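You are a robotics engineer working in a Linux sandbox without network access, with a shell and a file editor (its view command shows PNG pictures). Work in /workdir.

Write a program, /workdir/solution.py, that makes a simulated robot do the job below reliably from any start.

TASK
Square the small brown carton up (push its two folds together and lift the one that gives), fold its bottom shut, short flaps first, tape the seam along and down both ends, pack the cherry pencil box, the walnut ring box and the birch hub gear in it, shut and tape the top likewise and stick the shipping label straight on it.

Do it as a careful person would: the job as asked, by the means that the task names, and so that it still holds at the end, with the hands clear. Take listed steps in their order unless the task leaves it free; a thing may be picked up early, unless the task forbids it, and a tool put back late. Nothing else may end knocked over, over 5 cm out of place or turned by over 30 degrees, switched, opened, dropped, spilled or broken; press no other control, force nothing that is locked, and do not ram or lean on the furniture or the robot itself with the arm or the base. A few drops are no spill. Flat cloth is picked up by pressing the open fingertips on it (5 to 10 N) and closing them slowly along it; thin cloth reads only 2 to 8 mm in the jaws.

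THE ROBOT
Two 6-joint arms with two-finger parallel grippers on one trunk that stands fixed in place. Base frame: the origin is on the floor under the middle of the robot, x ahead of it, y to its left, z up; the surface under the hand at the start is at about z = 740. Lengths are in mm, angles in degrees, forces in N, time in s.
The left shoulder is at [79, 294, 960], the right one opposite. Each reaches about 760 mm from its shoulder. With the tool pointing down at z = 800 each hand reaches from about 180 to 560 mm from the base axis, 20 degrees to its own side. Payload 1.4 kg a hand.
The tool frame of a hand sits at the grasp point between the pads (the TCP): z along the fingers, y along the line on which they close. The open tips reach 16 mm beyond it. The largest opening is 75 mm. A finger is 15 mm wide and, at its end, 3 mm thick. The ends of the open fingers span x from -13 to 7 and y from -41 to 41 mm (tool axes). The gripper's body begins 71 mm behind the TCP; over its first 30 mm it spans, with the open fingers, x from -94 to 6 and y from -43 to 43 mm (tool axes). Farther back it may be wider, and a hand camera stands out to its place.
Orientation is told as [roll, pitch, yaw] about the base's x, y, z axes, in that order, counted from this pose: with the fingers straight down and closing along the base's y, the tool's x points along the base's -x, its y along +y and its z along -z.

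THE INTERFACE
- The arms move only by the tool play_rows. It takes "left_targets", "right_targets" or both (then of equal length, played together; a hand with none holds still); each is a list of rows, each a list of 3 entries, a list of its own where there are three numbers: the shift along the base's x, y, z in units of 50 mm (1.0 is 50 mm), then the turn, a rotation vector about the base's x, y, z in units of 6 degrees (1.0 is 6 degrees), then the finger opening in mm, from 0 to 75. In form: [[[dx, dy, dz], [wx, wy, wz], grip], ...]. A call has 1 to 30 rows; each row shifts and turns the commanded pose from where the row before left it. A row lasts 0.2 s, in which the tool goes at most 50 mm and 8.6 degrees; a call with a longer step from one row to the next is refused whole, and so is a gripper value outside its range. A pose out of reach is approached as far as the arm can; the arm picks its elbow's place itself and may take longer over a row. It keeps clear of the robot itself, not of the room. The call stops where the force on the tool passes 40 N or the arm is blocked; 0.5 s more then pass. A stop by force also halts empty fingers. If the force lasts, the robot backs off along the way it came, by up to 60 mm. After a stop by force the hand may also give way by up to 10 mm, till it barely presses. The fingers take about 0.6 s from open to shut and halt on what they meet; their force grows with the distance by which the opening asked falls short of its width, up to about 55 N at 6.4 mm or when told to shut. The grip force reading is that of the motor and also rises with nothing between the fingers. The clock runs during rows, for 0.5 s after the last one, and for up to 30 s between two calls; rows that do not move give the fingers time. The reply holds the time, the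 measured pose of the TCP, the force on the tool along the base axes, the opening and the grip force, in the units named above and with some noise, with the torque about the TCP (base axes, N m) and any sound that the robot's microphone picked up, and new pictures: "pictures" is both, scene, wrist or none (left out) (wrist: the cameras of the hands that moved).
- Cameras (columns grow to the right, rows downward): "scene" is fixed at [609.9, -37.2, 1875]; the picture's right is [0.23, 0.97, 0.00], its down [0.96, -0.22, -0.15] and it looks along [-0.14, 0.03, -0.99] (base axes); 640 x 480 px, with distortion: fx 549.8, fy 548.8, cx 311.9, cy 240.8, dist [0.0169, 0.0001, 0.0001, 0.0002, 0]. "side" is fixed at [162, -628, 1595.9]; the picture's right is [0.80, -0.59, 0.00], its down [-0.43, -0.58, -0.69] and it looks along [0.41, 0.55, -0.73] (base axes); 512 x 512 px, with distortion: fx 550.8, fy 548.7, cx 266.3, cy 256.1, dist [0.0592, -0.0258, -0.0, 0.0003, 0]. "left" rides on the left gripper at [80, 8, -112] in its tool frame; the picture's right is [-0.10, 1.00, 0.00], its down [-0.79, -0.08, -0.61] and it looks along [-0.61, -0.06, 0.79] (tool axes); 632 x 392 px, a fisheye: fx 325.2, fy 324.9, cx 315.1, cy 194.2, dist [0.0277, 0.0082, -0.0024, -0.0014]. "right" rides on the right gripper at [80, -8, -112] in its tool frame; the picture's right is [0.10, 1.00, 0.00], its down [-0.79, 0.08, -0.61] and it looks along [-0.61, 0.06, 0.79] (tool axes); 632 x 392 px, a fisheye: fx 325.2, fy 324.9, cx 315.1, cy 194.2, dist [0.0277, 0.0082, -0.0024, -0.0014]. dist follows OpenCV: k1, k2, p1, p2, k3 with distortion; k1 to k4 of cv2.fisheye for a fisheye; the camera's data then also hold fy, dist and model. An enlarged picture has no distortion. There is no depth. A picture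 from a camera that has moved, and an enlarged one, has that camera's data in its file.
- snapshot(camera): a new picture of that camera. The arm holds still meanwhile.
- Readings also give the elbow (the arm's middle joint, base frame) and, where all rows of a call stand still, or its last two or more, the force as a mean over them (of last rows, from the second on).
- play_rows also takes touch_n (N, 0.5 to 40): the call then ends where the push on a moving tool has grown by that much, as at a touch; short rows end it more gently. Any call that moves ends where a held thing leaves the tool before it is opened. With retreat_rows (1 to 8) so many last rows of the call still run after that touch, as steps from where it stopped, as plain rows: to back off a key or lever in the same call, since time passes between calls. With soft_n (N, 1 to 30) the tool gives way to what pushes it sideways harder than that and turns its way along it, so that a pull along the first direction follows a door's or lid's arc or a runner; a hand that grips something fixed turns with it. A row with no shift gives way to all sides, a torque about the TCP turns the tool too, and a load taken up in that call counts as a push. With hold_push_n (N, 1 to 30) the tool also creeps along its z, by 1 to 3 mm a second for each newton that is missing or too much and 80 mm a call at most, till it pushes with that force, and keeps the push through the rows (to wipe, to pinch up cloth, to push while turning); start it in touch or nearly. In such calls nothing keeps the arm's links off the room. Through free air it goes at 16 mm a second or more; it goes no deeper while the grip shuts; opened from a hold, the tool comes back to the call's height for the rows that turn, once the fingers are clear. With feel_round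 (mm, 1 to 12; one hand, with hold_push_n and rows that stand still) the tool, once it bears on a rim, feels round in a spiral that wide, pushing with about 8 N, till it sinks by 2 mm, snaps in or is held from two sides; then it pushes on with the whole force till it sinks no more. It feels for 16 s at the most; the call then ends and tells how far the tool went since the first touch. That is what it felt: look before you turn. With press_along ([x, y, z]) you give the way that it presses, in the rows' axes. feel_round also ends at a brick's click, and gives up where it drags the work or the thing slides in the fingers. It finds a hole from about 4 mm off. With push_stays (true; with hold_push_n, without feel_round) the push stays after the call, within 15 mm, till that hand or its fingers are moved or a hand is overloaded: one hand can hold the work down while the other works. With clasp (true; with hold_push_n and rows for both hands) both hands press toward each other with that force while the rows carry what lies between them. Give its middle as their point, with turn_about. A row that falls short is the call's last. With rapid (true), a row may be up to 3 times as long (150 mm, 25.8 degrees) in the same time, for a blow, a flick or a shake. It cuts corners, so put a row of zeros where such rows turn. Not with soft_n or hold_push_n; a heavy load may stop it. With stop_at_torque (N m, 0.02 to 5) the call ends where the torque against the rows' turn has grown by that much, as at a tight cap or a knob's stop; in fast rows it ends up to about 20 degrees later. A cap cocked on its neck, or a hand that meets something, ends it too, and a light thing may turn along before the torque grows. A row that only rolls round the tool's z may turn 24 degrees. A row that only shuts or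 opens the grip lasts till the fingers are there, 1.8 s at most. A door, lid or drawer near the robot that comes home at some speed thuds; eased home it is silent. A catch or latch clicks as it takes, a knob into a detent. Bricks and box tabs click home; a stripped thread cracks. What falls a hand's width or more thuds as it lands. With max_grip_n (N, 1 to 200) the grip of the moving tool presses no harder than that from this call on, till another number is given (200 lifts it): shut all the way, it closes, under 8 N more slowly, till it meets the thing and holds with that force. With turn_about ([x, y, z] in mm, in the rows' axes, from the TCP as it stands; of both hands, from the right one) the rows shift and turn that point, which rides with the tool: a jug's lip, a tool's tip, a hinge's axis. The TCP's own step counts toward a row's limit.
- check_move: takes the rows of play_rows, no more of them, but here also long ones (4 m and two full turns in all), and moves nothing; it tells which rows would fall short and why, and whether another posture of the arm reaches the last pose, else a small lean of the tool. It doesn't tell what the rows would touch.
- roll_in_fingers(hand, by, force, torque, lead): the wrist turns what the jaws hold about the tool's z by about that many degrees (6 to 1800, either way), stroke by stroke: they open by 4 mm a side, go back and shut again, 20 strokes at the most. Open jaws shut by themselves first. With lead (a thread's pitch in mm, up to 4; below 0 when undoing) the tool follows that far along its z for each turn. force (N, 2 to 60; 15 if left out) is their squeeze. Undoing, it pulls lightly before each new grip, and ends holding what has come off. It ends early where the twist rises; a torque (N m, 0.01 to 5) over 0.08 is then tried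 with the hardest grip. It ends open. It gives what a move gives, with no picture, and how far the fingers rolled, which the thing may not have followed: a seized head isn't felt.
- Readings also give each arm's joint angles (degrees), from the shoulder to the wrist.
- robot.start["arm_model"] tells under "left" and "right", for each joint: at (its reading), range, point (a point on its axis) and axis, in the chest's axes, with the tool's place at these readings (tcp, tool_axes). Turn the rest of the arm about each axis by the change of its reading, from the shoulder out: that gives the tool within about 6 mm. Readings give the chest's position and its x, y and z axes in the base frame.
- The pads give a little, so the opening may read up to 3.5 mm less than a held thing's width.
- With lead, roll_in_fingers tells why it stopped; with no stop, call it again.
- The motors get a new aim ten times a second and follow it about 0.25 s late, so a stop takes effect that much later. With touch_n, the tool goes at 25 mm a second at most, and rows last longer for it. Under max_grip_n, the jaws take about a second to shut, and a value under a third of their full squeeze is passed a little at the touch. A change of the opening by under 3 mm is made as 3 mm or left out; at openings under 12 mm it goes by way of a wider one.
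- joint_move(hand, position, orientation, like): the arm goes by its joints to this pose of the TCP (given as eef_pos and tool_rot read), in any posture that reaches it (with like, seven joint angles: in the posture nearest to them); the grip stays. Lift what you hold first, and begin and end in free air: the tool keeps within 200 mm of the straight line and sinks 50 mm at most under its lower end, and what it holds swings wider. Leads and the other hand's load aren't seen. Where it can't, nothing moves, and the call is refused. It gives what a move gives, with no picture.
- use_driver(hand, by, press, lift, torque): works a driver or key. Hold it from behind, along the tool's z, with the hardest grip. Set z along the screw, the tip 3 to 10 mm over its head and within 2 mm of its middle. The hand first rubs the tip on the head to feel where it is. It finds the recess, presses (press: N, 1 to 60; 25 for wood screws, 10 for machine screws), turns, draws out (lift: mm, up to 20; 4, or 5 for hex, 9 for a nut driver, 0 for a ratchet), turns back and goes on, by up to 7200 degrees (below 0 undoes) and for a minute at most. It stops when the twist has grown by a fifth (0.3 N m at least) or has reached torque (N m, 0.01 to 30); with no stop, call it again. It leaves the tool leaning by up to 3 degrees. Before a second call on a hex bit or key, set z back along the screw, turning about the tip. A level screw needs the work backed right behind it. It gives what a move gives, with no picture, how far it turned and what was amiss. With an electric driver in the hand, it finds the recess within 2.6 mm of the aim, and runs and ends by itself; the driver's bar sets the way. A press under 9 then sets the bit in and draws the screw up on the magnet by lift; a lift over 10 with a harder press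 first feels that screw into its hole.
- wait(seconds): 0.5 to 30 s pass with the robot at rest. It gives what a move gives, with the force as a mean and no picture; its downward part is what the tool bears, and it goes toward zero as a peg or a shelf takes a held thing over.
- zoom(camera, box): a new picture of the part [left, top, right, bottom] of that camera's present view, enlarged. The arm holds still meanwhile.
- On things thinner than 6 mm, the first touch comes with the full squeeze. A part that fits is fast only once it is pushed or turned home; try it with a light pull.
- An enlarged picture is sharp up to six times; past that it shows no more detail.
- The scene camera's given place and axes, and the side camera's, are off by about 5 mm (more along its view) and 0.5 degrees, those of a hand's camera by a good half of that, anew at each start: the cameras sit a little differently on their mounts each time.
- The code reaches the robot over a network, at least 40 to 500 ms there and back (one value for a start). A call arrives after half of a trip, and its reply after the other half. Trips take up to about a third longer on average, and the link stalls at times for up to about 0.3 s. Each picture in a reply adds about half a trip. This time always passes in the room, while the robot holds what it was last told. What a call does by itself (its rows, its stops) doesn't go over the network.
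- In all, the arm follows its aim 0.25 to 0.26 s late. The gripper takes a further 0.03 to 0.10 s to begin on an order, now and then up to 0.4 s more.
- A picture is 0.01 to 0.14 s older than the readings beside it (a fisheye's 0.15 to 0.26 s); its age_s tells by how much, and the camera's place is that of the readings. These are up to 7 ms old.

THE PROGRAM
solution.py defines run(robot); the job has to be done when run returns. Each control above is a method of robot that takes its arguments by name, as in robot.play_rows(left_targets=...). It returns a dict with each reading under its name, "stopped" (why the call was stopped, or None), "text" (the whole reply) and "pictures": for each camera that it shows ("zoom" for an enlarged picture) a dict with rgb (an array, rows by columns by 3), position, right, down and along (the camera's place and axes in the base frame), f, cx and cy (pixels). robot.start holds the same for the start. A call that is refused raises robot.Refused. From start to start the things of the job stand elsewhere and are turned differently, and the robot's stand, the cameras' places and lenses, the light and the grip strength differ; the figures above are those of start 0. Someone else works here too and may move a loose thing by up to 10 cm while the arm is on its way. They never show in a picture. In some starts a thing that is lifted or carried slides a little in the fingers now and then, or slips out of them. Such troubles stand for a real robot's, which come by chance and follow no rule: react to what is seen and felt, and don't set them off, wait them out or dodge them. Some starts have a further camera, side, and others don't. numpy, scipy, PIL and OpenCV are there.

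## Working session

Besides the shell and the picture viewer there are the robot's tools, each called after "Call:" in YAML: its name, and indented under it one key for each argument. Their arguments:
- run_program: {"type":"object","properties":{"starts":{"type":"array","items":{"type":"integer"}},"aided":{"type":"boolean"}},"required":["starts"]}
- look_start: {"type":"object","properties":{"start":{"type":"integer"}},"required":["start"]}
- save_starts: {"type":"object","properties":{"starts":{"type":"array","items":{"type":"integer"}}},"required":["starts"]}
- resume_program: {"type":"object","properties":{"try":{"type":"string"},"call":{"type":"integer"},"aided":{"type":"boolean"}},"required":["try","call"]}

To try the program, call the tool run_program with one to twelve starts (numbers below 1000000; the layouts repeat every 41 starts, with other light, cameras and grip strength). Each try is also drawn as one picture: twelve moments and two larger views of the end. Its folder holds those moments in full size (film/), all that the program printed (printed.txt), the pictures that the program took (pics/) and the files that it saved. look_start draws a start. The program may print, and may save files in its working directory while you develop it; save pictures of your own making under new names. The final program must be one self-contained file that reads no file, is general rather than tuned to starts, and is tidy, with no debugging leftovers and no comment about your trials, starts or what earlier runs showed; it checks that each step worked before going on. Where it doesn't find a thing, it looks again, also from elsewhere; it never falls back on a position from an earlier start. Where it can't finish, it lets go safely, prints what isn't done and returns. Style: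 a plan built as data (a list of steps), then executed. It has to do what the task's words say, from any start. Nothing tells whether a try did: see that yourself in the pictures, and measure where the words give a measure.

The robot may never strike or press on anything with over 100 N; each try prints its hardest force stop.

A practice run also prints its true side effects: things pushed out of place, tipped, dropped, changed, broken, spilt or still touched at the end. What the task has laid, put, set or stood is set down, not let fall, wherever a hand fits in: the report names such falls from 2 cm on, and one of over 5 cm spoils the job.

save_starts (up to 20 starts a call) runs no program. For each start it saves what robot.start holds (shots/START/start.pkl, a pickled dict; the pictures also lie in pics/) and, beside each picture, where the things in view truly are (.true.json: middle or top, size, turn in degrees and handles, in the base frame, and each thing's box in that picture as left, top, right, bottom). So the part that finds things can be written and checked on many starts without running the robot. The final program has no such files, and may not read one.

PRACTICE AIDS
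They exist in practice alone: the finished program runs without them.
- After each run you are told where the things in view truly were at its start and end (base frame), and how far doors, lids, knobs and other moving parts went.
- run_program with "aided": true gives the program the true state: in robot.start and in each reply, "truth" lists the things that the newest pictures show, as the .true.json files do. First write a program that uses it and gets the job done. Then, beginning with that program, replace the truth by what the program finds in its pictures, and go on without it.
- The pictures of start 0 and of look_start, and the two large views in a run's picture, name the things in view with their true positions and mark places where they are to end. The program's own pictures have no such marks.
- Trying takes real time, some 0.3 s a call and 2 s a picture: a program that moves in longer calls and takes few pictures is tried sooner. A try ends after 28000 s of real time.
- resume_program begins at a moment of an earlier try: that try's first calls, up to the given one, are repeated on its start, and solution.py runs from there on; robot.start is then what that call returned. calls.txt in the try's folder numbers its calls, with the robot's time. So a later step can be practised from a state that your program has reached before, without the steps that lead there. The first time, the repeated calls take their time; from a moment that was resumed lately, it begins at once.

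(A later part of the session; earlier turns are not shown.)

```bash
cd /workdir; cat src/a_geom.py src/a_solid.py src/d_things.py src/e_survey.py
```

```text
import contextlib
import copy
import itertools
import re
from functools import partial

import cv2
import numpy as np
from scipy import linalg, ndimage, optimize
from scipy.spatial.transform import Rotation

# ----------------------------------------------------------------------------- geometry

HANDS = LEFT, RIGHT = 'left', 'right'
SIDE = {LEFT: 1, RIGHT: -1}
OTHER = {LEFT: RIGHT, RIGHT: LEFT}
X, Y, Z = np.eye(3)
DOWN = np.diag([-1.0, 1.0, -1.0])
LEVEL, STILL = X + Y, np.zeros(3)
TABLE = 740.0


def vec(*x):
    return np.array(x, float)


def sin(a):
    return np.sin(np.radians(a))


def cos(a):
    return np.cos(np.radians(a))


def tan(a):
    return np.tan(np.radians(a))


def atan2(y, x):
    return np.degrees(np.arctan2(y, x))


def wrap(a, period=360):
    return (a + period / 2) % period - period / 2


def norm(v):
    return np.linalg.norm(v, axis=-1)


def unit(v):
    return np.asarray(v, float) / norm(v)[..., None]


def turn(v):
    """Rotation matrix of a rotation vector in degrees."""
    return Rotation.from_rotvec(v, degrees=True).as_matrix()


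def turn_of(R):
    return Rotation.from_matrix(R).as_rotvec(degrees=True)


def heading(yaw):
    return np.stack([cos(yaw), sin(yaw), 0 * sin(yaw)], -1)


def yaw_of(v):
    return atan2(v[1], v[0])


def aim(z, x):
    """Tool axes with the fingers along z and the camera toward x."""
    z = unit(z)
    x = unit(x - z * (x * z).sum(-1, keepdims=True))
    return np.stack([x, np.cross(z, x), z], -1)


def tool(yaw, lean=0, roll=0):
    """Fingers down, leant toward the heading yaw, then rolled about themselves."""
    return turn(yaw * Z) @ turn(-lean * Y) @ DOWN @ turn(roll * Z)


# ----------------------------------------------------------------------------- the arms

TIP = vec(-3, 0, 16)
UPPER, FORE, FORE_BEND, WRIST, HAND, OFFSET = 264.0, 252.24, 13.76, 74.0, 166.3, 44.0
LIMITS = np.array([[-148, 173], [-88, 118], [20, 175], [-88, 88], [2, 178], [-118, 118]])


def inverse(hand, p, R):
    """Joint angles for TCP poses (any leading shape); the elbow reads straight where out of reach."""
    s = SIDE[hand]
    x, z = R[..., 0], R[..., 2]
    w = p - HAND * z - OFFSET * x - vec(60, 300 * s, 960)
    az = atan2(w[..., 1], w[..., 0])
    pitch = atan2(-z[..., 2], z[..., 0] * cos(az) + z[..., 1] * sin(az))
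    out = np.hypot(w[..., 0], w[..., 1]) - 20 - WRIST * cos(pitch)
    up = w[..., 2] + WRIST * sin(pitch)
    c = (out ** 2 + up ** 2 - UPPER ** 2 - FORE ** 2) / (2 * UPPER * FORE)
    bend = np.degrees(np.arccos(np.clip(c, -1, 1)))
    q2 = atan2(out, up) - atan2(FORE * sin(bend), UPPER + FORE * cos(bend))
    q3 = bend + FORE_BEND - 50 * np.maximum(c - 1, 0)
    q5 = 90 + s * np.degrees(np.arcsin(np.clip(z[..., 1] * cos(az) - z[..., 0] * sin(az), -1, 1)))
    n = np.stack([sin(pitch) * cos(az), sin(pitch) * sin(az), cos(pitch)], -1)
    q6 = -s * atan2((x * np.cross(n, z)).sum(-1), -(x * n).sum(-1))
    return np.stack([-s * az, q2, q3, wrap(pitch - q2 - q3 + 90), q5, q6], -1)


def forward(hand, q):
    """TCP, tool axes, and a point on each joint's axis with that axis."""
    s = SIDE[hand]
    q = np.asarray(q, float)[..., None]
    q1, q2, q3, q4, q5, q6 = (q[..., k, :] for k in range(6))
    out = cos(q1) * X - s * sin(q1) * Y
    side = np.cross(Z, out)
    pitch = q2 + q3 + q4 - 90
    link, n = cos(pitch) * out - sin(pitch) * Z, sin(pitch) * out + cos(pitch) * Z
    base = vec(60, 300 * s, 960) + 0 * out
    shoulder = base + 20 * out
    elbow = shoulder + UPPER * (sin(q2) * out + cos(q2) * Z)
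    wrist = elbow + FORE * (sin(q2 + q3 - FORE_BEND) * out + cos(q2 + q3 - FORE_BEND) * Z)
    centre = wrist + WRIST * link
    z = sin(q5) * link - s * cos(q5) * side
    x = -cos(q6) * n - s * sin(q6) * np.cross(n, z)
    return (centre + HAND * z + OFFSET * x, np.stack([x, np.cross(z, x), z], -1),
            np.stack([base, shoulder, elbow, wrist, centre, centre], -2),
            np.stack([-s * Z + 0 * out, side, side, side, s * n, -s * z], -2))


def leeway(q):
    """Degrees left to the nearest joint limit."""
    return np.minimum(q - LIMITS[:, 0], LIMITS[:, 1] - q).min(-1)


def hand_balls(hand, opening):
    """Balls (x, y, z, radius) in tool axes that cover the gripper and its camera."""
    finger = [(-3, 2, 10, 6), (-8, 4, -8, 11), (-12, 7, -32, 17), (-38, 7, -45, 14),
              (-12, 9, -58, 18), (-44, 9, -60, 16), (-74, 9, -62, 13)]
    balls = [(x, s * (y + opening / 2), z, r) for x, y, z, r in finger for s in (-1, 1)]
    balls += [(x, y, -86, 17) for x in (-79, -44, -9) for y in (-28, 0, 28)]
    balls += [(-44, 0, -118, 31), (-44, 0, -145, 33), (-44, 0, -170, 42)]
    balls += [(x, 8 * SIDE[hand], -120, r) for x, r in ((10, 8), (35, 8), (58, 8), (86, 19))]
    return np.array(balls, float)


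def placed(balls, p, R):
    centres = p[..., None, :] + balls[:, :3] @ np.swapaxes(R, -1, -2)
    return np.concatenate([centres, np.broadcast_to(balls[:, 3:], centres.shape[:-1] + (1,))], -1)


def arm_balls(hand, q, opening=0):
    """Balls in the base frame that cover the hand, the wrist, the forearm and the upper arm."""
    p, R, P, axes = forward(hand, q)
    links = [(P[..., 4, :] + 68 * SIDE[hand] * axes[..., 4, :], 42), (P[..., 3, :], 48), ((P[..., 3, :] + P[..., 4, :]) / 2, 48)]
    links += [(P[..., 2, :] * (1 - t) + P[..., 3, :] * t, 34) for t in (0, .25, .5, .75)]
    links += [(P[..., 2, :] * (1 - t) + P[..., 1, :] * t, 36) for t in (.2, .4)]
    links = np.stack([np.concatenate([c, np.full(c.shape[:-1] + (1,), r)], -1) for c, r in links], -2)
    return np.concatenate([placed(hand_balls(hand, opening), p, R), links], -2)


def gap_to_box(balls, low, high, origin=np.zeros(3), axes=np.eye(3)):
    p = (balls[..., :3] - origin) @ axes
    d = np.maximum(np.asarray(low) - p, p - np.asarray(high))
    return (norm(np.maximum(d, 0)) + np.minimum(d.max(-1), 0) - balls[..., 3]).min(-1)


def gap_between(a, b):
    d = norm(a[..., :, None, :3] - b[..., None, :, :3]) - a[..., :, None, 3] - b[..., None, :, 3]
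    return d.min((-1, -2))


def gap_to_trunk(balls):
    gap = PLATFORM.gap(balls)
    for x, y, r in ((-45, 0, 30), (60, 300, 60), (60, -300, 60)):
        top = np.inf if y == 0 else 965
        d = np.hypot(np.hypot(balls[..., 0] - x, balls[..., 1] - y), np.maximum(balls[..., 2] - top, 0))
        gap = np.minimum(gap, (d - r - balls[..., 3]).min(-1))
    return gap



class Block:
    """A cuboid: its middle, its size and its axes."""

    def __init__(self, c, size, axes=np.eye(3)):
        self.c, self.half, self.axes = np.asarray(c, float), np.asarray(size, float) / 2, axes

    def points(self, local):
        """Base-frame points from coordinates that run from -1 to 1."""
        return self.c + (local * self.half) @ self.axes.T

    def corners(self):
        return self.points(np.array(list(itertools.product((-1, 1), repeat=3))))

    def gap(self, balls):
        return gap_to_box(balls, -self.half, self.half, self.c, self.axes)

    def depth(self, eye, rays):
        """How far along each ray the block begins; infinite where the ray misses it."""
        with np.errstate(divide='ignore', invalid='ignore'):
            ends = (np.array([-self.half, self.half])[:, None] - (eye - self.c) @ self.axes) / (rays @ self.axes)
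        near, far = ends.min(0).max(-1), ends.max(0).min(-1)
        return np.where((near < far) & (far > 0), near, np.inf)


def lying(x, y, yaw, size, foot=TABLE):
    return Block((x, y, foot + size[2] / 2), size, turn(yaw * Z))


def drum(c, radius, height, axes=np.eye(3), n=6):
    """An upright cylinder, as blocks that cross at its axis."""
    size = 2 * radius * vec(cos(90 / n), sin(90 / n), 0) * 1.02 + height * Z
    return [Block(c, size, axes @ turn(180 * k / n * Z)) for k in range(n)]


def set_down(blocks, x, y, yaw):
    """Blocks that are given in a thing's own axes, for that thing lying on the table."""
    axes = turn(yaw * Z)
    return [Block(vec(x, y, TABLE) + axes @ b.c, 2 * b.half, axes @ b.axes) for b in blocks]


def grid(reach, step):
    """Shifts over the table."""
    line = np.arange(-(reach // step), reach // step + 1) * step
    return np.array([(x, y, 0) for x in line for y in line], float)


PLATFORM, HEAD = Block((41.5, 0, 820), (243, 880, 60)), Block((-25, 0, 1530), (90, 190, 60))


# ----------------------------------------------------------------------------- the other things

class Thing:
    """Something that lies on the table at a place (x, y, yaw). All else is given in its own axes: the blocks
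    whose outline shows in a kind of image, the blocks and balls that cover it, and how wide it is in the jaws."""

    def __init__(self, name, kind, shape, bulk=None, balls=None, width=0, weight=0, middle=(0, 0, 0), period=360, sketch=None):
        self.name, self.kind, self.shape, self.bulk, self.balls = name, kind, shape, bulk or shape, np.array(balls)
        self.width, self.weight, self.middle, self.period = width, weight, vec(*middle), period
        self.sketch = sketch or shape
        self.span = 2 * max(norm(block.c[:2]) + norm(block.half[:2]) for block in self.shape)

    def model(self, place):
        return set_down(self.shape, *place)

    def rough(self, place):
        return set_down(self.sketch, *place)

    def blocks(self, place):
        return set_down(self.bulk, *place)

    def cover(self, place):
        return laid(self.balls, place)


def laid(balls, places):
    places = np.asarray(places, float)
    return placed(balls, places * LEVEL + TABLE * Z, turn(places[..., 2:] * Z))


def standing(x, y, size):
    return Block((x, y, size[2] / 2), size)


GUN = Thing('tape gun', redness, [Block((-89, -17.5, 29), (127, 21, 30)), *drum((36, 8.5, 54), 37.5, 1)],
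            [standing(-89, -17.5, (128, 22, 46)), *drum((36, 8.5, 29), 54, 58, n=4), standing(122, -36, (64, 54, 58))],
            [(x, -17.5, 29, 19) for x in (-137, -110, -80, -50)] + [(141.5, -50.5, z, 13) for z in (14, 31, 48)]
            + [(36 + 30 * cos(a), 8.5 + 30 * sin(a), 31, 28) for a in range(0, 360, 60)] + [(110, -25, 22, 22)],
            width=22, weight=3.8, middle=(25, 0, 30))
PENCIL_BOX = Thing('pencil box', warmth, [standing(0, 0, (150, 48, 34))],
                   balls=[(x, 0, 17, 29) for x in range(-54, 55, 27)], width=48, weight=1, middle=(0, 0, 17), period=180)
RING_BOX = Thing('ring box', warmth, [standing(0, 0, (52, 52, 40))],
                 balls=[(0, 0, 20, 38)], width=52, weight=0.5, middle=(0, 0, 20), period=90)
GEAR = Thing('hub gear', faint_warmth, [Block((0, 0, 6), (54, 4.5, 12), turn(a * Z)) for a in range(0, 180, 30)]
             + drum((0, 0, 6), 19, 12, n=4) + drum((0, 0, 14), 12.5, 28, n=4), drum((0, 0, 14), 28, 28, n=4),
             balls=[(0, 0, 10, 29)], width=53, weight=0.2, middle=(0, 0, 8), period=30, sketch=drum((0, 0, 8), 24, 16, n=3))
LABEL = Thing('label', paleness, [Block((0, 0, 75), (114, 76, 0.4))], [standing(28, 0, (120, 122, 74)), standing(-44, 0, (28, 76, 76))])
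FLAT_CARTON = Thing('carton', warmth, [standing(0, 0, (373, 253, 8))], period=180,
                    balls=[(182.5 * x / 6, 122.5 * y / 4, 4, 4) for x in range(-6, 7) for y in range(-4, 5) if abs(x) == 6 or abs(y) == 4])
PLACARD = Thing('placard', lightness, [Block((-21, 0, 130), (1, 421, 300), turn(30 * Y))],
                [Block((x, 0, 130), (4, 424, 304), turn(lean * Y)) for x, lean in ((-21, 30), (76, -10))] + [standing(3, 0, (198, 424, 10))])
TABLE_TOP = Thing('table', coolness, [Block((0, 0, 0), (700, 1200, 0.2))])
WALLS = [standing(0, 700, (3000, 200, 1500)), standing(450, 0, (200, 3000, 1500))]
ITEMS = PENCIL_BOX, RING_BOX, GEAR

# ----------------------------------------------------------------------------- the survey

LOOKOUTS = {LEFT: ((-120, 380), (60, 230)), RIGHT: ((-120, -430), (60, -230))}      # places on the table, in its axes


def find_table(job):
    """Finds the placard, and from there the table, whose back and left edges are walls."""
    def fitted(thing, views, guesses, reach):
        found = [search(some, thing.model, guesses, grid(reach, 13), thing.kind, 13)[1] for some in (views, views[:1], views[1:3])]
        return job.eyes.locate(views, thing.model, found, (20, 20, 4), 0.45, kind=thing.kind)

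    views = []
    for swing in (0, -25, 12):
        job.go(**dict.fromkeys(HANDS, PARKED - swing * np.eye(6)[0]))
        views = [job.eyes.look(camera) for camera in ('scene', *HANDS)] + views
        placard = fitted(PLACARD, views, [vec(700, -100, a) for a in range(-48, 49, 6)], 420)
        if placard is not None:
            job.places[PLACARD] = placard
            guesses = [placard - 220 * heading(placard[2]) + a * Z for a in range(-16, 17, 2)]
            job.table = fitted(TABLE_TOP, [view.without(job.things()) for view in views], guesses, 200)
            if job.table is not None:
                return
    raise Fault('the table is not to be seen')


def scan(job, view, thing, yaws):
    """The places on the table where a view may show a thing, each with how well it does."""
    step, view = np.clip(thing.span / 25, 5, 10), job.eyes.updated(view).without(job.loose())
    spots = grid(900, step) + job.table * LEVEL + TABLE * Z
    pixels = view.project(spots + thing.shape[0].c[2] * Z)
    near = ndimage.maximum_filter(np.where(view.hidden, 0, view.image(thing.kind)), 15)
    spots = spots[view.shows(pixels) & (job.margin(spots) > 0) & (sample(near, pixels) > 0.4)]
    tiles = [spots[(spots // 200 == tile).all(1)] for tile in np.unique(spots // 200, axis=0)]
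    return [search([view], thing.rough, [vec(*tile.mean(0)[:2], a) for a in yaws], tile - tile.mean(0), thing.kind, step) for tile in tiles]


def look_round(job, sights):
    views = [job.eyes.look()]
    for hand, spots in LOOKOUTS.items():
        for x, y in spots:
            target = set_down([standing(x, y, STILL)], *job.table)[0].c
            views.append(job.look_from_elsewhere(hand, target, sights.setdefault((x, y), []), distance=(400, 560), height=(45, 85)))
        job.park(hand)
    return views


def discover(job, thing, views, sights):
    """Searches the whole table for a thing, and has a closer look at the likeliest places."""
    yaws = job.table[2] + (np.arange(-54, 55, 6) if thing.period == 360 else np.arange(0, thing.period, 6))
    for looked in range(3):
        found = sorted(((*f, view) for view in views for f in scan(job, view, thing, yaws)), key=lambda f: -f[0])
        for score, job.places[thing], view in [f for f in found if f[0] > 0.45 - 0.06 * looked][:3]:
            if job.fit_thing([view, job.eyes.look(around=thing.model(job.places[thing])[0].c, size=thing.span + 240)], thing, 0.66 - 0.06 * looked):
                return
            del job.places[thing]
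        views[:] = views[-5:] + look_round(job, sights)
    raise Fault(f'the {thing.name} is not to be seen')


def survey(job):
    """Finds everything; what is found is left out of the search for the rest."""
    sights = {}
    views = look_round(job, sights)
    for thing in (FLAT_CARTON, GUN, LABEL, *ITEMS):
        discover(job, thing, views, sights)
    x, y, yaw = job.places.pop(FLAT_CARTON)
    job.box = max((flat_box(x, y, wrap(yaw + a)) for a in (0, 180)), key=lambda box: slots_shown(job, box, views))


def slots_shown(job, box, views):
    """How dark the flat carton is where the slots between its upper flaps should be."""
    points = np.array([[box.at(-35 + off, 3, up) for up in (*range(15, 70, 6), *range(-170, -110, 6))] for off in range(-15, 16)])
    darkness = []
    for view in map(job.eyes.updated, views):
        pixels = view.project(points)
        whole = view.shows(pixels).all(0)
        if whole.sum() > 6:
            profile = sample(view.rgb.sum(-1), pixels[:, whole]).mean(1)
            darkness.append(1 - profile.min() / np.median(profile))
    return np.mean(darkness or [0])
```

```bash
cd /workdir; cat src/f_form.py; sed -n 82,209p src/g_flaps.py
```

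```text
# ----------------------------------------------------------------------------- forming the carton

FORMING = 410, 0, -75                                   # where the tube is stood to be squared
OPENED = 14                                             # from this angle on a finger fits into the lying tube


def on_flat(hand, place, point, up=0, push=STILL):
    """The shut fingertips on a point of the flat carton, leaning as far as the arm's reach asks."""
    p = vec(*place[:2], TABLE + 10 + up) + turn(place[2] * Z) @ point
    way = p - vec(60, 300 * SIDE[hand], p[2])
    return At(p, tool(yaw_of(way), np.interp(norm(way), (250, 400, 680), (-10, 12, 48))), 0, push)


def next_stroke(job):
    """Places that bring the flat carton nearer to its goal, past the things around it; none once it is there."""
    now = job.box.numbers[:3]
    off = (job.opening_place - now) * (1, 1, 0) + wrap(job.opening_place[2] - now[2]) * Z
    room = job.room(FLAT_CARTON.balls, now)
    if (np.abs(off) < (11, 15, 5)).all():
        return []
    steps = np.array([off * LEVEL + aside + a * np.clip(off[2], -42, 42) * Z for aside in grid(90, 15) for a in np.linspace(0, 1, 7)])
    parts = np.linspace(0, 1, 7)
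    least = np.min([job.room(FLAT_CARTON.balls, now + t * steps) for t in parts[1:]], 0)
    cost = norm((off - steps) * (1, 1, 4)) + 20 * np.maximum(min(room, job.room(FLAT_CARTON.balls, now + off), 15) - 2 - least, 0)
    return [now + t * steps[cost.argmin()] for t in parts]


def slide_flat(job):
    """Slides the flat carton under the fingertips of both hands to where it can be opened."""
    def touching(place, *how):
        line = heading(-90 - (places[0][2] + places[-1][2]) / 2)
        return {hand: on_flat(hand, place, -SIDE[hand] * line / np.abs(line / (145, 98, 1)).max(), *how) for hand in HANDS}

    def dragging(before, place):
        ways = {hand: at.p - touching(before)[hand].p for hand, at in touching(place).items()}
        return {hand: At(at.p, at.R, push=4 * ways[hand] / max(norm(ways[hand]), 2) - 7 * Z) for hand, at in touching(place).items()}

    for _ in range(8):
        if not (places := next_stroke(job)):
            return
        if norm(job.approach(lambda box: touching(box.numbers[:3], 70)).numbers[:3] - places[0]) > 12:
            continue
        job.move(15, **touching(places[0], 15))
        job.move(5, **touching(places[0]))
        job.move(rows=4, **touching(places[0], 0, -7 * Z)); job.rig.show('pressed')
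        job.move(10, **together(*map(dragging, places, places[1:]))); job.rig.show('slid')
        for _ in range(2):
            lags = {hand: (at.p - job.arms[hand].now.p) * LEVEL for hand, at in touching(places[-1]).items()}
            if max(map(norm, lags.values())) > 6:
                job.move(10, **{hand: At(job.arms[hand].goal.p + np.clip(lag, -20, 20)) for hand, lag in lags.items()}); job.rig.show('more')
        job.move(rows=3, **touching(places[-1]))
        job.move(15, **touching(places[-1], 70))
        job.box = flat_box(*places[-1])
        job.park(*HANDS)
        job.find_box(*HANDS, free=HANDS)
    raise Fault('the flat carton does not follow the fingers')


def at_fold(box, hand, out, up):
    """The shut fingers beyond one fold of the flat carton, their flat side toward it."""
    inward, lean = SIDE[hand] * box.u, 30 * (hand == LEFT)
    return At(box.middle * LEVEL - (186 + out) * inward + (TABLE + up) * Z, aim(tan(lean) * inward - Z, box.up), 0, STILL)


def open_flat(job):
    """Pushes the two folds together and lifts the right one, so that the carton opens into a tube."""
    def pressing(force):
        return At(foot, push=max(force - 7, 6) * u - 18 * Z)

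    def lifting(angle, force=0, out=6):
        return At(corner + (out + WIDTH * cos(angle)) * u + (1 + WIDTH * sin(angle) - np.interp(angle, (10, 60), (0, 18))) * Z,
                  aim(-tan(np.interp(angle, (28, 70, 90), (0, 5, 20))) * u - Z, box.up), 0, -force * u)

    if job.box.shear > OPENED:
        return
    slide_flat(job)
    box = job.approach(lambda box: {hand: at_fold(box, hand, 20, 90) for hand in HANDS})
    job.move(**{hand: at_fold(box, hand, 20, 35) for hand in HANDS})
    if norm(job.find_box(*HANDS).middle - box.middle) > 20:
        raise Fault('the carton has been moved')
    box = job.box
    u, out = box.u, {LEFT: 10, RIGHT: 16}
    job.move(**{hand: at_fold(box, hand, out[hand], 12) for hand in HANDS})
    job.move(3, rows=5, **{hand: [at_fold(box, hand, out[hand], -3), At(push=-5 * Z)] for hand in HANDS})
    for hand in HANDS:
        print('touch', hand, job.eyes.touched(hand, TABLE))
    foot = job.left.now.p
    job.move(8, rows=3, left=pressing(0), right=[at_fold(box, RIGHT, -4, 4), At(at_fold(box, RIGHT, -8, 3.5).p, push=-12 * u)])
    job.rig.show('pushed')
    job.rig.rest()
    tip, most = job.right.now.p, 29 - 5 * (job.attempt % 2)
    corner = box.middle * LEVEL + max(TABLE, tip[2] - 4) * Z + ((tip - box.middle) @ u - WIDTH - 3) * u
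    angles = 2, 2.5, 3, 3.5, *np.arange(4, 9, 0.7), 11, 13, 16, *range(20, 86, 5)
    forces = np.interp(angles, (1.5, 4, 9, 16, 25, 35, 60, 75), (13, most, most, 22, 14, 10, 4, 2))
    job.move(left=[*map(pressing, forces)], right=[*map(lifting, angles, forces)])
    job.rig.show('up'); job.rig.seen()
    job.move(right=[*map(lifting, (70, 55, 40, 25)), lifting(20, out=46), raised(lifting(20, out=46), 110)])
    job.move(rows=3, left=At(push=STILL))
    job.move(left=At(job.left.goal.p - 25 * u + 110 * Z))
    middle = corner - (LENGTH - WIDTH * cos(26)) / 2 * u
    job.box = box.but(x=middle[0], y=middle[1], shear=26)
    if job.find_box(*HANDS, free=HANDS, shear=10).shear < OPENED:
        raise Fault('the carton stayed flat')


def stand_on_flaps(job):
    """Pinches the upper bottom flap of the lying tube and swings the tube onto its top flaps."""
    def swinging(angle, way, up=0, grip=None, back=0):
        box, end = job.box, job.box.but(ON_FLAPS, **dict(zip(NUMBERS, FORMING)))
        u = heading(box.yaw + way * (end.yaw - box.yaw))
        rim = turn(-angle * u) @ np.cross(u, Z)
        hinge = (1 - way) * (box.crease(FAR)[0] - 40 * box.u) + way * (end.crease(FAR)[0] - 40 * end.u)
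        hinge[2] = TABLE + (HEIGHT + FLAP) * sin(angle) + (5 + WIDTH * sin(box.shear)) * cos(angle) + up
        inward = -turn(-max(45 - angle, 0) * u) @ rim
        return At(hinge + 52 * rim - back * inward, aim(inward + tan(30) * u, -u), grip, STILL)

    if job.box.stance == ON_FLAPS:
        return
    job.park(RIGHT)
    job.approach(lambda box: {LEFT: swinging(0, 0, 50, 54, 22)}, shear=3)
    job.move(left=swinging(0, 0, -6, 54, 22))
    job.move(10, left=swinging(0, 0, -2, 54, -8))
    job.move(rows=5, left=swinging(0, 0, 18, 0, -4))
    job.rig.show('pinch')
    if job.left.width < 1.2:
        raise Fault('the fingers missed the bottom flap')
    job.move(20, left=[swinging(45, 0.1, 25), swinging(62, 0.6, 25), swinging(90, 1, 25)])
    job.move(8, left=swinging(90, 1, -1))
    job.box = job.box.but(ON_FLAPS, **dict(zip(NUMBERS, FORMING)))
    job.let_go(LEFT)
    job.study_box([LEFT], 1, shear=5)


def on_diagonal(box, shear, out=0, up=0, force=0):
    """The sides of the shut fingers on the two sharp corners of the standing tube."""
    diagonal, poses = unit(LENGTH * box.u + WIDTH * box.s), {}
    ahead = cos(52) * np.cross(Z, diagonal) - sin(52) * Z
    half = np.hypot(LENGTH + WIDTH * cos(shear), WIDTH * sin(shear)) / 2
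    for hand in HANDS:
        inward = SIDE[hand] * diagonal
        poses[hand] = At(box.middle - (half + 5 + out) * inward + 30 * ahead + up * Z,
                         aim(ahead + tan(17) * inward, np.cross(diagonal, -ahead)), 0, force * inward)
    return poses


def square_up(job):
    """Squeezes the long diagonal past square, so far that the tube springs back square."""
    shear = 145
    for attempt in range(4):
        box = job.approach(lambda box: on_diagonal(box, box.shear, 45, 60), shear=4)
        job.move(**on_diagonal(box, box.shear, 25))
        job.move(8, **together(on_diagonal(box, box.shear, 3),
                               *(on_diagonal(box, a, force=3) for a in np.linspace(box.shear + 15, shear, 4))))
        job.rig.show('squeezed'); job.rig.seen()
        job.move(10, **together(on_diagonal(box, 100), on_diagonal(box, 80, 25)))
        job.move(**on_diagonal(box, 80, 45, 110))
        job.box = box.but(yaw=yaw_of(LENGTH * box.u + WIDTH * box.s) - atan2(WIDTH, LENGTH), shear=96)
        box = job.find_box(*HANDS, shear=10)
        if box.shear > 93:
            return
        shear += 98 - box.shear
    raise Fault('the carton does not stay square')
def fold_short_flaps(job):
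    """Pushes both short flaps in; the left is bent so far that it stays, the right hand keeps the right one down."""
    def pushing(angle, force=0, radius=None):
        return {hand: on_short_flap(job.box, hand, min(angle, end), force, radius)
                for hand, end in ((LEFT, 180), (RIGHT, 92))}

    if job.box[FAR] > 18:
        return
    start = min(job.box[LEFT], job.box[RIGHT])
    job.approach(lambda box: dict(reversed(pushing(start - 25, 0, 125).items())), shear=3, left=5, right=5)
    job.move(15, **together(pushing(start - 28, 0, 72), pushing(start - 12)))
    job.move(8, **together(*(pushing(a, np.interp(a - start, (0, 25), (0.5, 4.2))) for a in np.linspace(start, 92, 6))))
    job.rig.show('92'); job.rig.seen()
    job.move(8, **together(*(pushing(a, 4) for a in (110, 130, 156))))
    job.rig.show('156'); job.rig.seen()
    job.move(10, **together(pushing(130, 3), pushing(110, 2.5), pushing(92, 2.5)))
    job.move(15, left=[on_short_flap(job.box, LEFT, 60), on_short_flap(job.box, LEFT, 25, 0, 130)])
    job.box = job.box.but(left=88, right=90)


def pinching_far_flap(box, angle=0, effort=0):
    """The left hand on the far flap's end, so flat that the near flap's corner passes the gripper."""
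    along, lean = cos(angle) * Z - sin(angle) * box.w, 67 if box.stance == UPRIGHT else 70
    return At(box.crease(FAR)[0] - 91 * box.u + 48 * along, aim(tan(lean) * box.u - along, -along), None,
              -3.5 * effort * Z, effort * (0.37 - 0.16 * sin(angle)) * box.u)


def on_near_flap(box, angle, force=0, radius=None):
    R = aim(tan(np.interp(angle, (0, 90), (33, 40))) * box.w - tan(np.interp(angle, (0, 90), (18, 28))) * box.u - Z, -box.w)
    return on_flap(box, NEAR, angle, radius or np.interp(angle, (0, 30, 90), (61, 56, 57)), R, force, np.interp(angle, (40, 90), (0, 15)))


def on_far_flap(box, angle, force=0, radius=None, grip=26):
    """The left hand's farther finger on the far flap; at the end the nearer one is on the near flap."""
    at = on_flap(box, FAR, angle, radius or np.interp(angle, (40, 90), (66, 62)), aim(tan(38) * box.u - Z, -box.u), force, -30)
    return At(at.p - (grip / 2 + np.interp(angle, (60, 90), (3, 1.5))) * box.w, at.R, grip, at.push)


def far_angle(box):
    """The far flap has to press the short ones well down until the near flap is over them, and then to make way for it."""
    return 63 if box[NEAR] < 15 else 44


def against_each_other(box, angle, force):
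    """The right hand pushes the near flap and the left, which holds the far one, pushes back."""
    at, hold = on_near_flap(box, angle, force), pinching_far_flap(box, far_angle(box), 1)
    return {RIGHT: at, LEFT: At(hold.p, hold.R, None, hold.push[:3] - at.push[:3] * LEVEL,
                                hold.push[3:] - np.cross(at.p - hold.p, at.push[:3]) * Z / 1000)}


def trap_short_flaps(job):
    """The left hand bends the far flap over the short ones, which frees the right hand."""
    pinch(job, LEFT, lambda box: pinching_far_flap(box, box[FAR]), 50 if job.box[FAR] < 18 else 34, shear=3, far=4)
    box, angle = job.box, far_angle(job.box)
    if box[FAR] < 18:
        job.move(8, 4, left=[pinching_far_flap(box, a, m) for a, m in ((10, 0.4), (20, 0.7), (32, 0.9), (44, 1))])
        job.move(10, right=raised(job.right.goal, 12))
        job.move(right=on_flap(box, RIGHT, 15, 110, on_short_flap(box, RIGHT, 15).R, along=-20))
    job.move(8, 4, left=pinching_far_flap(box, angle, 1))
    job.rig.show('far'); job.rig.seen()
    job.box = box.but(far=angle, right=88)
    if off_its_spot(job):
        job.box = job.box.but(x=job.spot[0], y=job.spot[1], yaw=WORK_YAW - 2)
        job.move(8, 3, left=pinching_far_flap(job.box, angle, 0.7))
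        job.move(rows=2, left=pinching_far_flap(job.box, angle, 1))


def fold_near_flap(job):
    """Pushes ever harder until both the picture and the fingertips tell that the crease has given, then on until shut."""
    start = max(job.box[NEAR], 0)
    job.go(right=on_near_flap(job.box, start - 20, 0, 125))
    box = job.find_box(RIGHT, x=6, y=6, yaw=3, shear=3, near=4, far=6)
    job.move(15, right=on_near_flap(box, start - 14, 0, 66))
    job.move(8, rows=2, **against_each_other(box, start, 1))
    for force in (8.5, 10, 11.5, 2, 10, 12, 14):
        job.move(4, rows=4, **against_each_other(box, start + min(2 * force, 18), force))
        job.rig.show(f'push {force} skew 0')
        seen = job.find_box(RIGHT, states=[{NEAR: start + a} for a in (0, 15, 30, 45)], x=6, y=6, yaw=3, shear=3, near=7, far=4)
        tip = job.right.now.p - seen.crease(NEAR)[0]
        felt = atan2(tip @ seen.w + 5, tip[2])
        if min(seen[NEAR], felt) > 20:
            break
        if felt > seen[NEAR] + 30:
            raise Fault('the fingers have slid off the near flap')
    else:
        raise Fault('the near flap does not give')
    bent = box.but(near=max(start, 27))
    job.move(8, 4, rows=2, **together(*(against_each_other(state, bent[NEAR], 5.5) for state in (box, bent))))
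    job.rig.show('near 27'); job.rig.seen()
    for angles in np.array_split(np.linspace(bent[NEAR] + 6, 93, 7), 2):
        job.move(8, **together(*(against_each_other(bent, a, 7) for a in angles)))
        job.rig.show(f'near {angles[-1]}'); job.rig.seen()
        if norm(job.right.now.p - job.right.goal.p) > 25:
            raise Fault('the near flap is stuck')


def hold_long_flaps(job):
    """The left hand leaves the far flap, pushes it shut from outside and ends with a finger on either long flap."""
    job.move(rows=3, right=At(on_near_flap(job.box, 90).p, push=-15 * Z), left=At(push=job.left.push * 0.7))
    job.move(8, left=pinching_far_flap(job.box, 30, 0.15))
    job.let_go(LEFT, 70)
    job.box = job.box.but(near=90, right=90, left=90, far=30)
    job.go(left=on_far_flap(job.box, 0, 0, 135))
    box = job.find_box(LEFT, states=({}, {NEAR: 15}), shear=2, far=10, near=4)
    if box[NEAR] < 70:
        raise Fault('the near flap is not shut')
    job.move(rows=3, right=At(on_near_flap(box, 90).p, push=-15 * Z))
    job.move(15, left=[on_far_flap(box, box[FAR] - 22, 0, 100), on_far_flap(box, box[FAR] - 16)])
    for angles in np.split(np.linspace(box[FAR], 88, 6), 2):
        job.move(8, left=[on_far_flap(box, a, np.interp(a - box[FAR], (0, 20), (1, 6))) for a in angles])
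        job.rig.show(f'far {angles[-1]}'); job.rig.seen()
    job.move(rows=5, left=on_far_flap(box, 90, 19), right=At(push=-4 * Z))
    job.draw_back(RIGHT, 60)
    job.box = box.but(far=90)
    box = job.find_box(RIGHT, states=({}, {NEAR: 45}, {FAR: 45}), shear=2, far=3, near=3)
    job.rig.show('held')
    if min(box[NEAR], box[FAR]) < 75:
        raise Fault('the left hand does not hold both long flaps')


def press_long_flaps(job):
    """The left hand takes the same hold on flaps that are shut already."""
    box = job.approach(lambda box: {LEFT: raised(on_far_flap(box, 90), 60)}, shear=2)
    job.move(10, left=on_far_flap(box, 90))
    job.move(rows=5, left=on_far_flap(box, 90, 19))


FOLDING = bring_to_shutting, fold_short_flaps, trap_short_flaps, fold_near_flap, hold_long_flaps
```

```bash
cd /workdir; cat src/i_turn.py src/c_view.py
```

```text
# ----------------------------------------------------------------------------- turning the carton over

TURNING = 415, 15, -85                                  # where the carton is turned over and packed
PIVOT, CLASP = 88.0, 9.0                                # how far from its taped bottom it is clasped to swing, and how hard
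HANGING = vec(128, 146)                                 # each hand's height for that: the left rides up, the right down
TIP_CORNERS = vec(*itertools.product((-5.5, 5.5), (-1.5, 1.5), (-1.5,)))


def pivots(place, height, rolls, out=0, force=0):
    """A corner of each hand's shut fingertips on an end of the carton; the hands are rolled about the line between them."""
    u, w, poses = heading(place[2]), heading(place[2] + 90), {}
    for hand, up, roll, toward, twist in zip(HANDS, height * np.ones(2), rolls, (45, 34), (0, 25)):
        inward = SIDE[hand] * u
        R = turn(roll * u) @ aim(tan(toward) * inward - Z, -w) @ turn(twist * Z)
        corner = max(TIP_CORNERS @ R.T, key=inward.dot)
        poses[hand] = At(vec(*place[:2], TABLE + up) - (LENGTH / 2 + BOARD + 2 + out) * inward - corner, R, 0, force * inward)
    return poses


def clasp(job, height, rolls, aside=0):
    """Takes the carton between the fingertips, so far aside from the middle of its ends."""
    def place(box):
        return vec(*box.at(0, aside)[:2], box.yaw)

    held = place(job.approach(lambda box: pivots(place(box), height + 25, rolls, 32), shear=2))
    job.move(10, **pivots(held, height, rolls, 15))
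    job.rig.settle(*HANDS)
    job.move(5, **pivots(held, height, rolls))
    job.move(rows=5, **pivots(held, height, rolls, force=CLASP)); job.hung('clasp')
    return held


def carry(job, *poses):
    job.move(12, 4, **together(*poses)); job.hung('carry')
    if norm(job.left.now.p - job.right.now.p) < LENGTH - 15:
        raise Fault('the carton is not between the fingertips')


def unclasp(job, height, rolls):
    job.move(5, **pivots(TURNING, height - 3, rolls, force=CLASP - 1)); job.hung('down')
    job.move(rows=5, **pivots(TURNING, height, rolls))
    job.move(10, **together(pivots(TURNING, height + 3, rolls, 15), pivots(TURNING, height + 20, rolls, 35)))
    job.box = job.box.but(**dict(zip(NUMBERS, TURNING)))


def bring_to_turning(job):
    def ease(rolls):
        return min(job.ease(hand, [at], 0, []) for height, out in ((120, 0), (145, 32))
                   for hand, at in pivots(job.box.numbers[:3], height, rolls, out).items())

    if job.box.stance == ON_FLAPS and (np.abs(job.box.numbers[:3] - TURNING) > (25, 25, 8)).any():
        rolls = max((vec(left, right) for left in (-3, -10, 5) for right in range(50, 80, 4)), key=ease)
        start = clasp(job, 120, rolls)
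        carry(job, *(pivots(start + t * (TURNING - start), 131, rolls + t * ((0, 35) - rolls), force=CLASP) for t in (0, 0.5, 1)))
        unclasp(job, 120, (0, 35))


def tape_is_up(job, hand):
    """Whether the hand's camera sees the tape's colour high on the end before it, rather than low."""
    view = job.eyes.look(hand)
    low, high = (np.median(sample(view.image(tint), view.project(np.array(
        [job.box.at(-SIDE[hand] * (LENGTH / 2 + BOARD), across, up) for across in range(-12, 13, 4)])))) for up in (-82, 56))
    print('   tape', hand, low * 100, high * 100)
    return high > max(low + 0.04, 0.22)


def turn_over(job):
    """Lifts the carton between two fingertips near its open rim, so that its taped bottom swings down by its weight.
    Rolling the hands against each other frees it where it sticks."""
    start = clasp(job, FLAP + HEIGHT + BOARD - PIVOT, (0, 12), 5)
    carry(job, pivots(start, HANGING, (10, 20), force=CLASP), pivots(TURNING, HANGING, (45, 48), force=CLASP))
    for force in (CLASP, CLASP - 1):
        carry(job, *(pivots(TURNING, HANGING, rolls, force=force) for rolls in ((25, 60), (45, 40), (30, 48))))
    unclasp(job, PIVOT, (30, 48))
    job.box = Box((*TURNING, 90, 0, 0, 0, 0), UPRIGHT)
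    job.find_box(*HANDS, shear=3, left=5, right=5)
    if any(tape_is_up(job, hand) for hand in HANDS):
        raise Fault('the carton is still bottom up')


# ----------------------------------------------------------------------------- pictures

class View:
    """A picture and its camera."""

    def __init__(self, picture):
        self.rgb = np.asarray(picture['rgb'], np.float32)
        self.eye = np.array(picture['position'], float)
        self.axes = np.c_[picture['right'], picture['down'], picture['along']]
        self.f, self.centre = vec(picture['f'], picture.get('fy', picture['f'])), vec(picture['cx'], picture['cy'])
        self.fisheye = picture.get('model') == 'fisheye'
        self.dist = np.array(picture.get('dist', np.zeros(5)), float)
        self.size = vec(*self.rgb.shape[1::-1])
        self.hidden = np.zeros(self.rgb.shape[:2], np.uint8)
        self.images = {}

    def image(self, kind):
        if kind not in self.images:
            self.images[kind] = kind(self.rgb)
        return self.images[kind]

    def moved(self, shift, spin):
        view = copy.copy(self)
        view.eye, view.axes = self.eye + shift, turn(spin) @ self.axes
        return view

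    def bend(self, r):
        k = self.dist
        if self.fisheye:
            r = np.arctan(r)
            return r * (1 + r ** 2 * (k[0] + r ** 2 * (k[1] + r ** 2 * (k[2] + r ** 2 * k[3]))))
        return r * (1 + r ** 2 * k[0] + np.minimum(r, 1) ** 4 * k[1])

    def project(self, points):
        p = (points - self.eye) @ self.axes
        flat = p[..., :2] / np.maximum(p[..., 2:], 1e-3)
        r = norm(flat)[..., None] + 1e-9
        return self.centre + self.f * flat * self.bend(r) / r

    def rays(self, pixels):
        bent = (pixels - self.centre) / self.f
        table = tan(np.linspace(0, 80, 400))
        r = norm(bent)[..., None] + 1e-9
        flat = bent * np.interp(r, self.bend(table), table) / r
        return unit(np.concatenate([flat, np.ones_like(r)], -1)) @ self.axes.T

    def on_level(self, pixels, z):
        rays = self.rays(pixels)
        return self.eye + rays * (z - self.eye[2]) / rays[..., 2:]

    def hide(self, points):
        """Marks the part of the picture that these points span as hidden."""
        if ((points - self.eye) @ self.axes[:, 2] > 5).all():
            hull = cv2.convexHull(np.clip(self.project(points), -5000, 5000).astype(np.int32))
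            cv2.fillConvexPoly(self.hidden, hull, 1)
            cv2.polylines(self.hidden, [hull], True, 1, 7)

    def hide_balls(self, balls):
        ring = np.array([heading(a) for a in range(0, 360, 30)]) @ self.axes.T
        for ball in balls:
            self.hide(ball[:3] + ball[3] * ring)

    def without(self, blocks):
        view = copy.copy(self)
        view.hidden = self.hidden.copy()
        for block in blocks:
            view.hide(block.corners())
        return view

    def shows(self, pixels, border=4):
        inside = ((pixels > border) & (pixels < self.size - border)).all(-1)
        return inside & (sample(self.hidden, pixels) == 0)


def gripper_hulls(opening):
    """Corner points of both fingers and of the gripper's body, in tool axes."""
    finger = np.array([(x, y + opening / 2, z) for z, xs, ys in ((16, (-10, 4), (0, 3)), (-15, (-22, 5), (0, 13)),
                                                                 (-55, (-60, 7), (0, 28)), (-71, (-60, 7), (0, 28)))
                       for x in xs for y in ys])
    body = np.array([(x, y, z) for x in (-60, 8) for y in (-46, -15, 15, 46) for z in (-66, -110)], float)
    return finger, finger * (1, -1, 1), body


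def sample(image, pixels):
    flat = pixels.reshape(-1, 2)
    values = ndimage.map_coordinates(image, flat.T[::-1], order=1, mode='nearest')
    return values.reshape(pixels.shape[:-1])


def tint(rgb):
    """How much redder than blue each pixel is, counted from the grey of the table and the robot."""
    rgb = cv2.GaussianBlur(rgb, (0, 0), 0.7)
    excess = (rgb[..., 0] - rgb[..., 2]) / (rgb.sum(-1) + 25)
    return excess - np.percentile(excess[rgb.sum(-1) > 120], 15)


def warmth(rgb):
    """Card and wood against grey things."""
    return np.clip((tint(rgb) - 0.03) / 0.16, 0, 1)


def faint_warmth(rgb):
    return np.minimum(2.2 * warmth(rgb), 1)


def redness(rgb):
    rgb = cv2.GaussianBlur(rgb, (0, 0), 0.7)
    return np.clip((rgb @ vec(1, -2, 1) / (rgb.sum(-1) + 25) - 0.06) / 0.22, 0, 1)


def lightness(rgb):
    """Paper against darker things, with the print taken out."""
    return np.log(cv2.morphologyEx(cv2.GaussianBlur(rgb.mean(-1), (0, 0), 0.7), cv2.MORPH_CLOSE, np.ones((5, 5))) + 5) / 0.3


def coolness(rgb):
    """The grey table against the walls, the floor and the next table."""
    rgb = cv2.GaussianBlur(rgb, (0, 0), 1)
    return (rgb[..., 2] - rgb[..., 1]) / (rgb.sum(-1) + 25) / 0.04


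def paleness(rgb):
    """Paper against the table and darker things, with the print taken out."""
    light = cv2.morphologyEx(cv2.GaussianBlur(rgb.min(-1), (0, 0), 0.7), cv2.MORPH_CLOSE, np.ones((5, 5)))
    return np.clip(light / np.percentile(light, 99.7) * 2.2 - 1.1, 0, 1)


def outline(view, blocks, step=7, whole=False):
    """Points on the blocks' outline, whole or as far as it shows: block, local place, pixel, outward direction."""
    which, local, pixels, outward = [], [], [], []
    for i, block in enumerate(blocks):
        eye = (view.eye - block.c) @ block.axes / block.half
        for k, a, b in itertools.product(range(3), (-1, 1), (-1, 1)):
            if (a * eye[k - 1] > 1) == (b * eye[k - 2] > 1):
                continue
            n = int(min(2 * block.half[k] * view.f[0] / norm(view.eye - block.c) / step, 30))
            if n == 0:
                continue
            edge = np.roll(np.c_[np.linspace(-1, 1, n + 2)[1:-1], np.full(n, b), np.full(n, a)], k, 1)
            px = view.project(block.points(edge))
            across = unit(view.project(block.points(edge) + block.axes[:, k]) - px + 1e-12) @ [[0, 1], [-1, 0]]
            inner = view.project(block.points(edge * np.roll([1, 0.99, 0.99], k)))
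            across *= np.sign(((px - inner) * across).sum(-1, keepdims=True))
            which, local, pixels, outward = which + [i] * n, local + [edge], pixels + [px], outward + [across]
    if not which:
        return np.zeros(0, int), np.zeros((0, 3)), np.zeros((0, 2)), np.zeros((0, 2))
    which, local, pixels, outward = np.array(which), np.vstack(local), np.vstack(pixels), np.vstack(outward)
    free = view.shows(pixels) | whole
    for reach in (1.5, 4):
        rays = view.rays(pixels + reach * outward)
        for block in blocks:
            free &= np.isinf(block.depth(view.eye, rays))
    return which[free], local[free], pixels[free], outward[free]


def located(blocks, which, local):
    c, half, axes = (np.array([getattr(b, name) for b in blocks])[which] for name in ('c', 'half', 'axes'))
    return c + (axes @ (local * half)[..., None])[..., 0]


def edges_near(image, pixels, outward, reach):
    """For each point, how far outward the image steps down most within its reach, and by how much."""
    steps = np.arange(-1, 1.001, 0.5 / (reach.max(initial=0) + 4)) * (reach.max(initial=0) + 4)
    profile = sample(image, pixels[:, None] + steps[:, None] * outward[:, None])
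    drop = ndimage.correlate1d(profile, np.r_[1, 2, 3, 3, 3, 2, 0, -2, -3, -3, -3, -2, -1] / 14, mode='nearest')
    far = np.abs(steps) / (reach[:, None] + 3)
    best = np.clip(np.where(far < 1, drop * (1 - 0.4 * far ** 2), -1).argmax(1), 1, len(steps) - 2)
    before, peak, after = (drop[np.arange(len(best)), best + k] for k in (-1, 0, 1))
    return steps[best] + 0.5 * np.clip((after - before) / (4 * peak - 2 * before - 2 * after + 1e-6), -1, 1), peak


def search(views, model, guesses, shifts, kind=warmth, step=8):
    """How well the best of the guesses does, each shifted over the table (its first two numbers), and that one."""
    best = -1, guesses[0]
    for guess in guesses:
        blocks, total, count = model(guess), np.zeros(len(shifts)), 5
        for view in views:
            which, local, _, outward = outline(view, blocks, np.interp(step, (5, 8), (4.5, 12)), whole=True)
            points, across = located(blocks, which, local) + shifts[:, None], 0.8 * step * outward @ view.axes[:, :2].T
            inner, outer = view.project(points - across), view.project(points + across)
            drop = np.clip(sample(view.image(kind), inner) - sample(view.image(kind), outer), -1, 1)
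            total, count = total + np.where(view.shows(inner) & view.shows(outer), drop, 0.3).sum(1), count + len(which)
        if total.max() / count > best[0]:
            best = total.max() / count, np.r_[guess[:2] + shifts[total.argmax(), :2], guess[2:]]
    return best


def fit(views, model, guess, spread, sway, kind=warmth):
    """Moves a model's outline onto the edges in the views, whose cameras may move as sway allows.

    The unknowns are counted in standard deviations. Returns them, their covariance, and for each view
    how many points of the outline it shows and how many of those lie on an edge."""
    n = len(guess)

    def scene(s):
        moves = (sway @ s[n:]).reshape(-1, 6)
        return model(guess + spread * s[:n]), [view.moved(move[:3], move[3:]) for view, move in zip(views, moves)]

    def shifts(s):
        blocks, moved = scene(s)
        return np.concatenate([((view.project(located(blocks, *m[:2])) - m[2]) * m[3]).sum(-1)
                               for view, m in zip(moved, marks)])

    s = np.zeros(n + sway.shape[1])
    for wide in (1.5, 1, 0.5, 0.25, 0.1, 0):
        blocks, moved = scene(s)
        marks = [outline(view, blocks) for view in moved]
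        cuts = np.cumsum([len(m[0]) for m in marks])[:-1]
        J = np.stack([shifts(s + d) / 0.01 for d in 0.01 * np.eye(len(s))], -1)
        blur = np.hypot(0.7, 0.7 * np.concatenate([view.f[0] / norm(located(blocks, *m[:2]) - view.eye)
                                                   for view, m in zip(moved, marks)]))
        reach = np.clip(wide * norm(J), 2 * blur, 40)
        found = [edges_near(view.image(kind), m[2], m[3], r) for view, m, r in zip(views, marks, np.split(reach, cuts))]
        offset, strength = (np.concatenate(f) for f in zip(*found))
        step = np.zeros(len(s))
        for scale in np.geomspace(reach, np.maximum(1.5 * blur, reach / 4), 6):
            weight = np.clip(2.5 * strength - 0.4, 0, 1) / (1 + ((J @ step - offset) / scale) ** 2) ** 2 / (5 * blur ** 2)
            H = J.T @ (weight[:, None] * J) + np.eye(len(s))
            step = np.linalg.solve(H, J.T @ (weight * offset) - s)
        s = s + step
    on_edge = np.split((strength > 0.25) & (np.abs(J @ step - offset) < 2.2 * blur), cuts)
    return s, np.linalg.inv(H), np.array([(len(e), e.sum()) for e in on_edge])


class Eyes:
    """Takes pictures, finds things in them, and learns on the way how the cameras and the arms are off."""

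    PART = {'scene': slice(0, 6), LEFT: slice(6, 27), RIGHT: slice(27, 48)}

    def __init__(self, rig):
        self.rig, self.scene_error = rig, np.zeros(6)
        self.doubt = linalg.block_diag(np.diag(vec(4, 4, 7, 0.4, 0.4, 0.4) ** 2), rig.left.doubt(), rig.right.doubt())
        self.scene = View(rig.robot.start['pictures']['scene'])

    @property
    def error(self):
        return np.r_[self.scene_error, self.rig.left.error, self.rig.right.error]

    def forget(self, hand):
        """The passing joint offsets do not outlast a long move."""
        passing = self.PART[hand].start + np.arange(6, 12)
        self.doubt[passing], self.doubt[:, passing] = 0, 0
        self.doubt[passing, passing] = Arm.DOUBT[6:12] ** 2
        self.rig.arms[hand].believe(self.rig.arms[hand].error * (np.arange(21) // 6 != 1))

    def look(self, camera='scene', around=None, size=None, at_cargo=False):
        """A new view; that of the scene camera may be enlarged to show so many millimetres around a point."""
        self.rig.rest()
        if around is None:
            view = View(self.rig.call('snapshot', camera=camera)['pictures'][camera])
        else:
            whole = self.scene
            half = min(size / 2 * whole.f[0] / norm(around - whole.eye), whole.size[1] / 2) * whole.size / whole.size[1]
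            middle = np.clip(whole.project(around), half, whole.size - half)
            box = [int(v) for v in (*(middle - half), *(middle + half))]
            view = View(self.rig.call('zoom', camera=camera, box=box)['pictures']['zoom'])

        def placement(error):
            if camera == 'scene':
                return view.eye + error[:3], turn(error[3:6]) @ view.axes
            arm, error = self.rig.arms[camera], error[self.PART[camera]]
            (tcp, R), (read_tcp, read_R) = arm.pose(error=error), arm.reading
            return tcp + R @ read_R.T @ (view.eye - read_tcp), R @ turn(error[18:]) @ read_R.T @ view.axes

        eye, axes = placement(self.error)
        nudged = [placement(self.error + d) for d in 0.01 * np.eye(48)]
        view.response = np.array([np.r_[e - eye, turn_of(a @ axes.T)] for e, a in nudged]).T / 0.01
        view.eye, view.axes, view.error = eye, axes, self.error
        for hand, arm in self.rig.arms.items():
            tcp, R = arm.pose()
            if hand == camera:
                for hull in gripper_hulls(arm.width):
                    view.hide(tcp + hull @ R.T)
            else:
                view.hide_balls(arm_balls(hand, arm.angles(), arm.width) + (0, 0, 0, 4))
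            if arm.cargo is not None and not at_cargo:
                view.hide_balls(placed(arm.cargo, tcp, R))
        return view.without([PLATFORM, HEAD])

    def updated(self, view):
        move = view.response @ (self.error - view.error)
        return view.moved(move[:3], move[3:])

    def locate(self, views, model, guesses, spread, least=0.55, **options):
        """The model's numbers that fit the views best, or None where they do not show it."""
        spread, n = np.array(spread, float), len(spread)
        root = np.linalg.cholesky(self.doubt + 1e-9 * np.eye(48))
        U, S, Vt = np.linalg.svd(np.vstack([view.response for view in views]) @ root, full_matrices=False)
        views = [self.updated(view) for view in views]
        fits = [(guess, *fit(views, model, guess, spread, U * S, **options)) for guess in np.array(guesses, float)]
        guess, s, covariance, counts = max(fits, key=lambda f: f[3].sum(0) @ (-0.5, 1) - f[1] @ f[1] / 2)
        shown, on_edge = counts.T
        self.last = s, covariance, counts
        if on_edge.sum() < max(12, least * shown.sum()):
            return None
        if (on_edge >= (least - 0.1) * shown - 5).all() and norm(s[n:]) < 3 + len(s[n:]) ** 0.5:
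            basis = root @ Vt.T
            self.learn(basis @ s[n:], basis @ (np.eye(len(S)) - covariance[n:, n:]) @ basis.T)
        return guess + spread * s[:n]

    def learn(self, change, gain):
        error = self.error + change
        self.scene_error, self.doubt = error[:6], self.doubt - gain
        for hand, arm in self.rig.arms.items():
            arm.believe(error[self.PART[hand]])

    def touched(self, hand, level, point=TIP, doubt=1.2):
        """Learns from a touch that this point of the tool is at this height."""
        def height(error):
            tcp, R = self.rig.arms[hand].pose(error=error[self.PART[hand]])
            return (tcp + R @ point)[2]

        self.rig.rest()
        miss = level - height(self.error)
        slope = np.array([height(self.error + d) - height(self.error) for d in 0.01 * np.eye(48)]) / 0.01
        along, variance = self.doubt @ slope, slope @ self.doubt @ slope + doubt ** 2
        if abs(miss) < 4 * variance ** 0.5 + 3:
            self.learn(along * miss / variance, np.outer(along, along) / variance)
        return miss

    def vantage(self, hand, target, blocks, sights=(), distance=(290, 430), height=(35, 85)):
        """Joint angles near the present ones from which the hand's camera sees the target from a new side."""
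        random, n = np.random.default_rng(len(sights)), 6000
        rise = random.uniform(*height, (n, 1))
        sight = cos(rise) * heading(random.uniform(-180, 180, n)) - sin(rise) * Z
        R = aim(sight, random.normal(size=(n, 3))) @ turn(24 * Y)
        q = inverse(hand, target - random.uniform(*distance, (n, 1)) * sight - R @ vec(80, 8 * SIDE[hand], -112), R)
        cost = np.abs((q - self.rig.arms[hand].q) * RATES).max(1) + np.where(leeway(q) < 8, np.inf, 0)
        for other in sights:
            cost += 4 * np.maximum(35 - np.degrees(np.arccos(np.clip(sight @ other, -1, 1))), 0)
        best = np.argsort(cost)[:min(300, np.isfinite(cost).sum())]
        free = best[self.rig.gap(hand, q[best], 75, blocks) > 40]
        if not len(free):
            raise Fault(f'the {hand} hand finds no place to look from')
        return q[free[0]], sight[free[0]]
```

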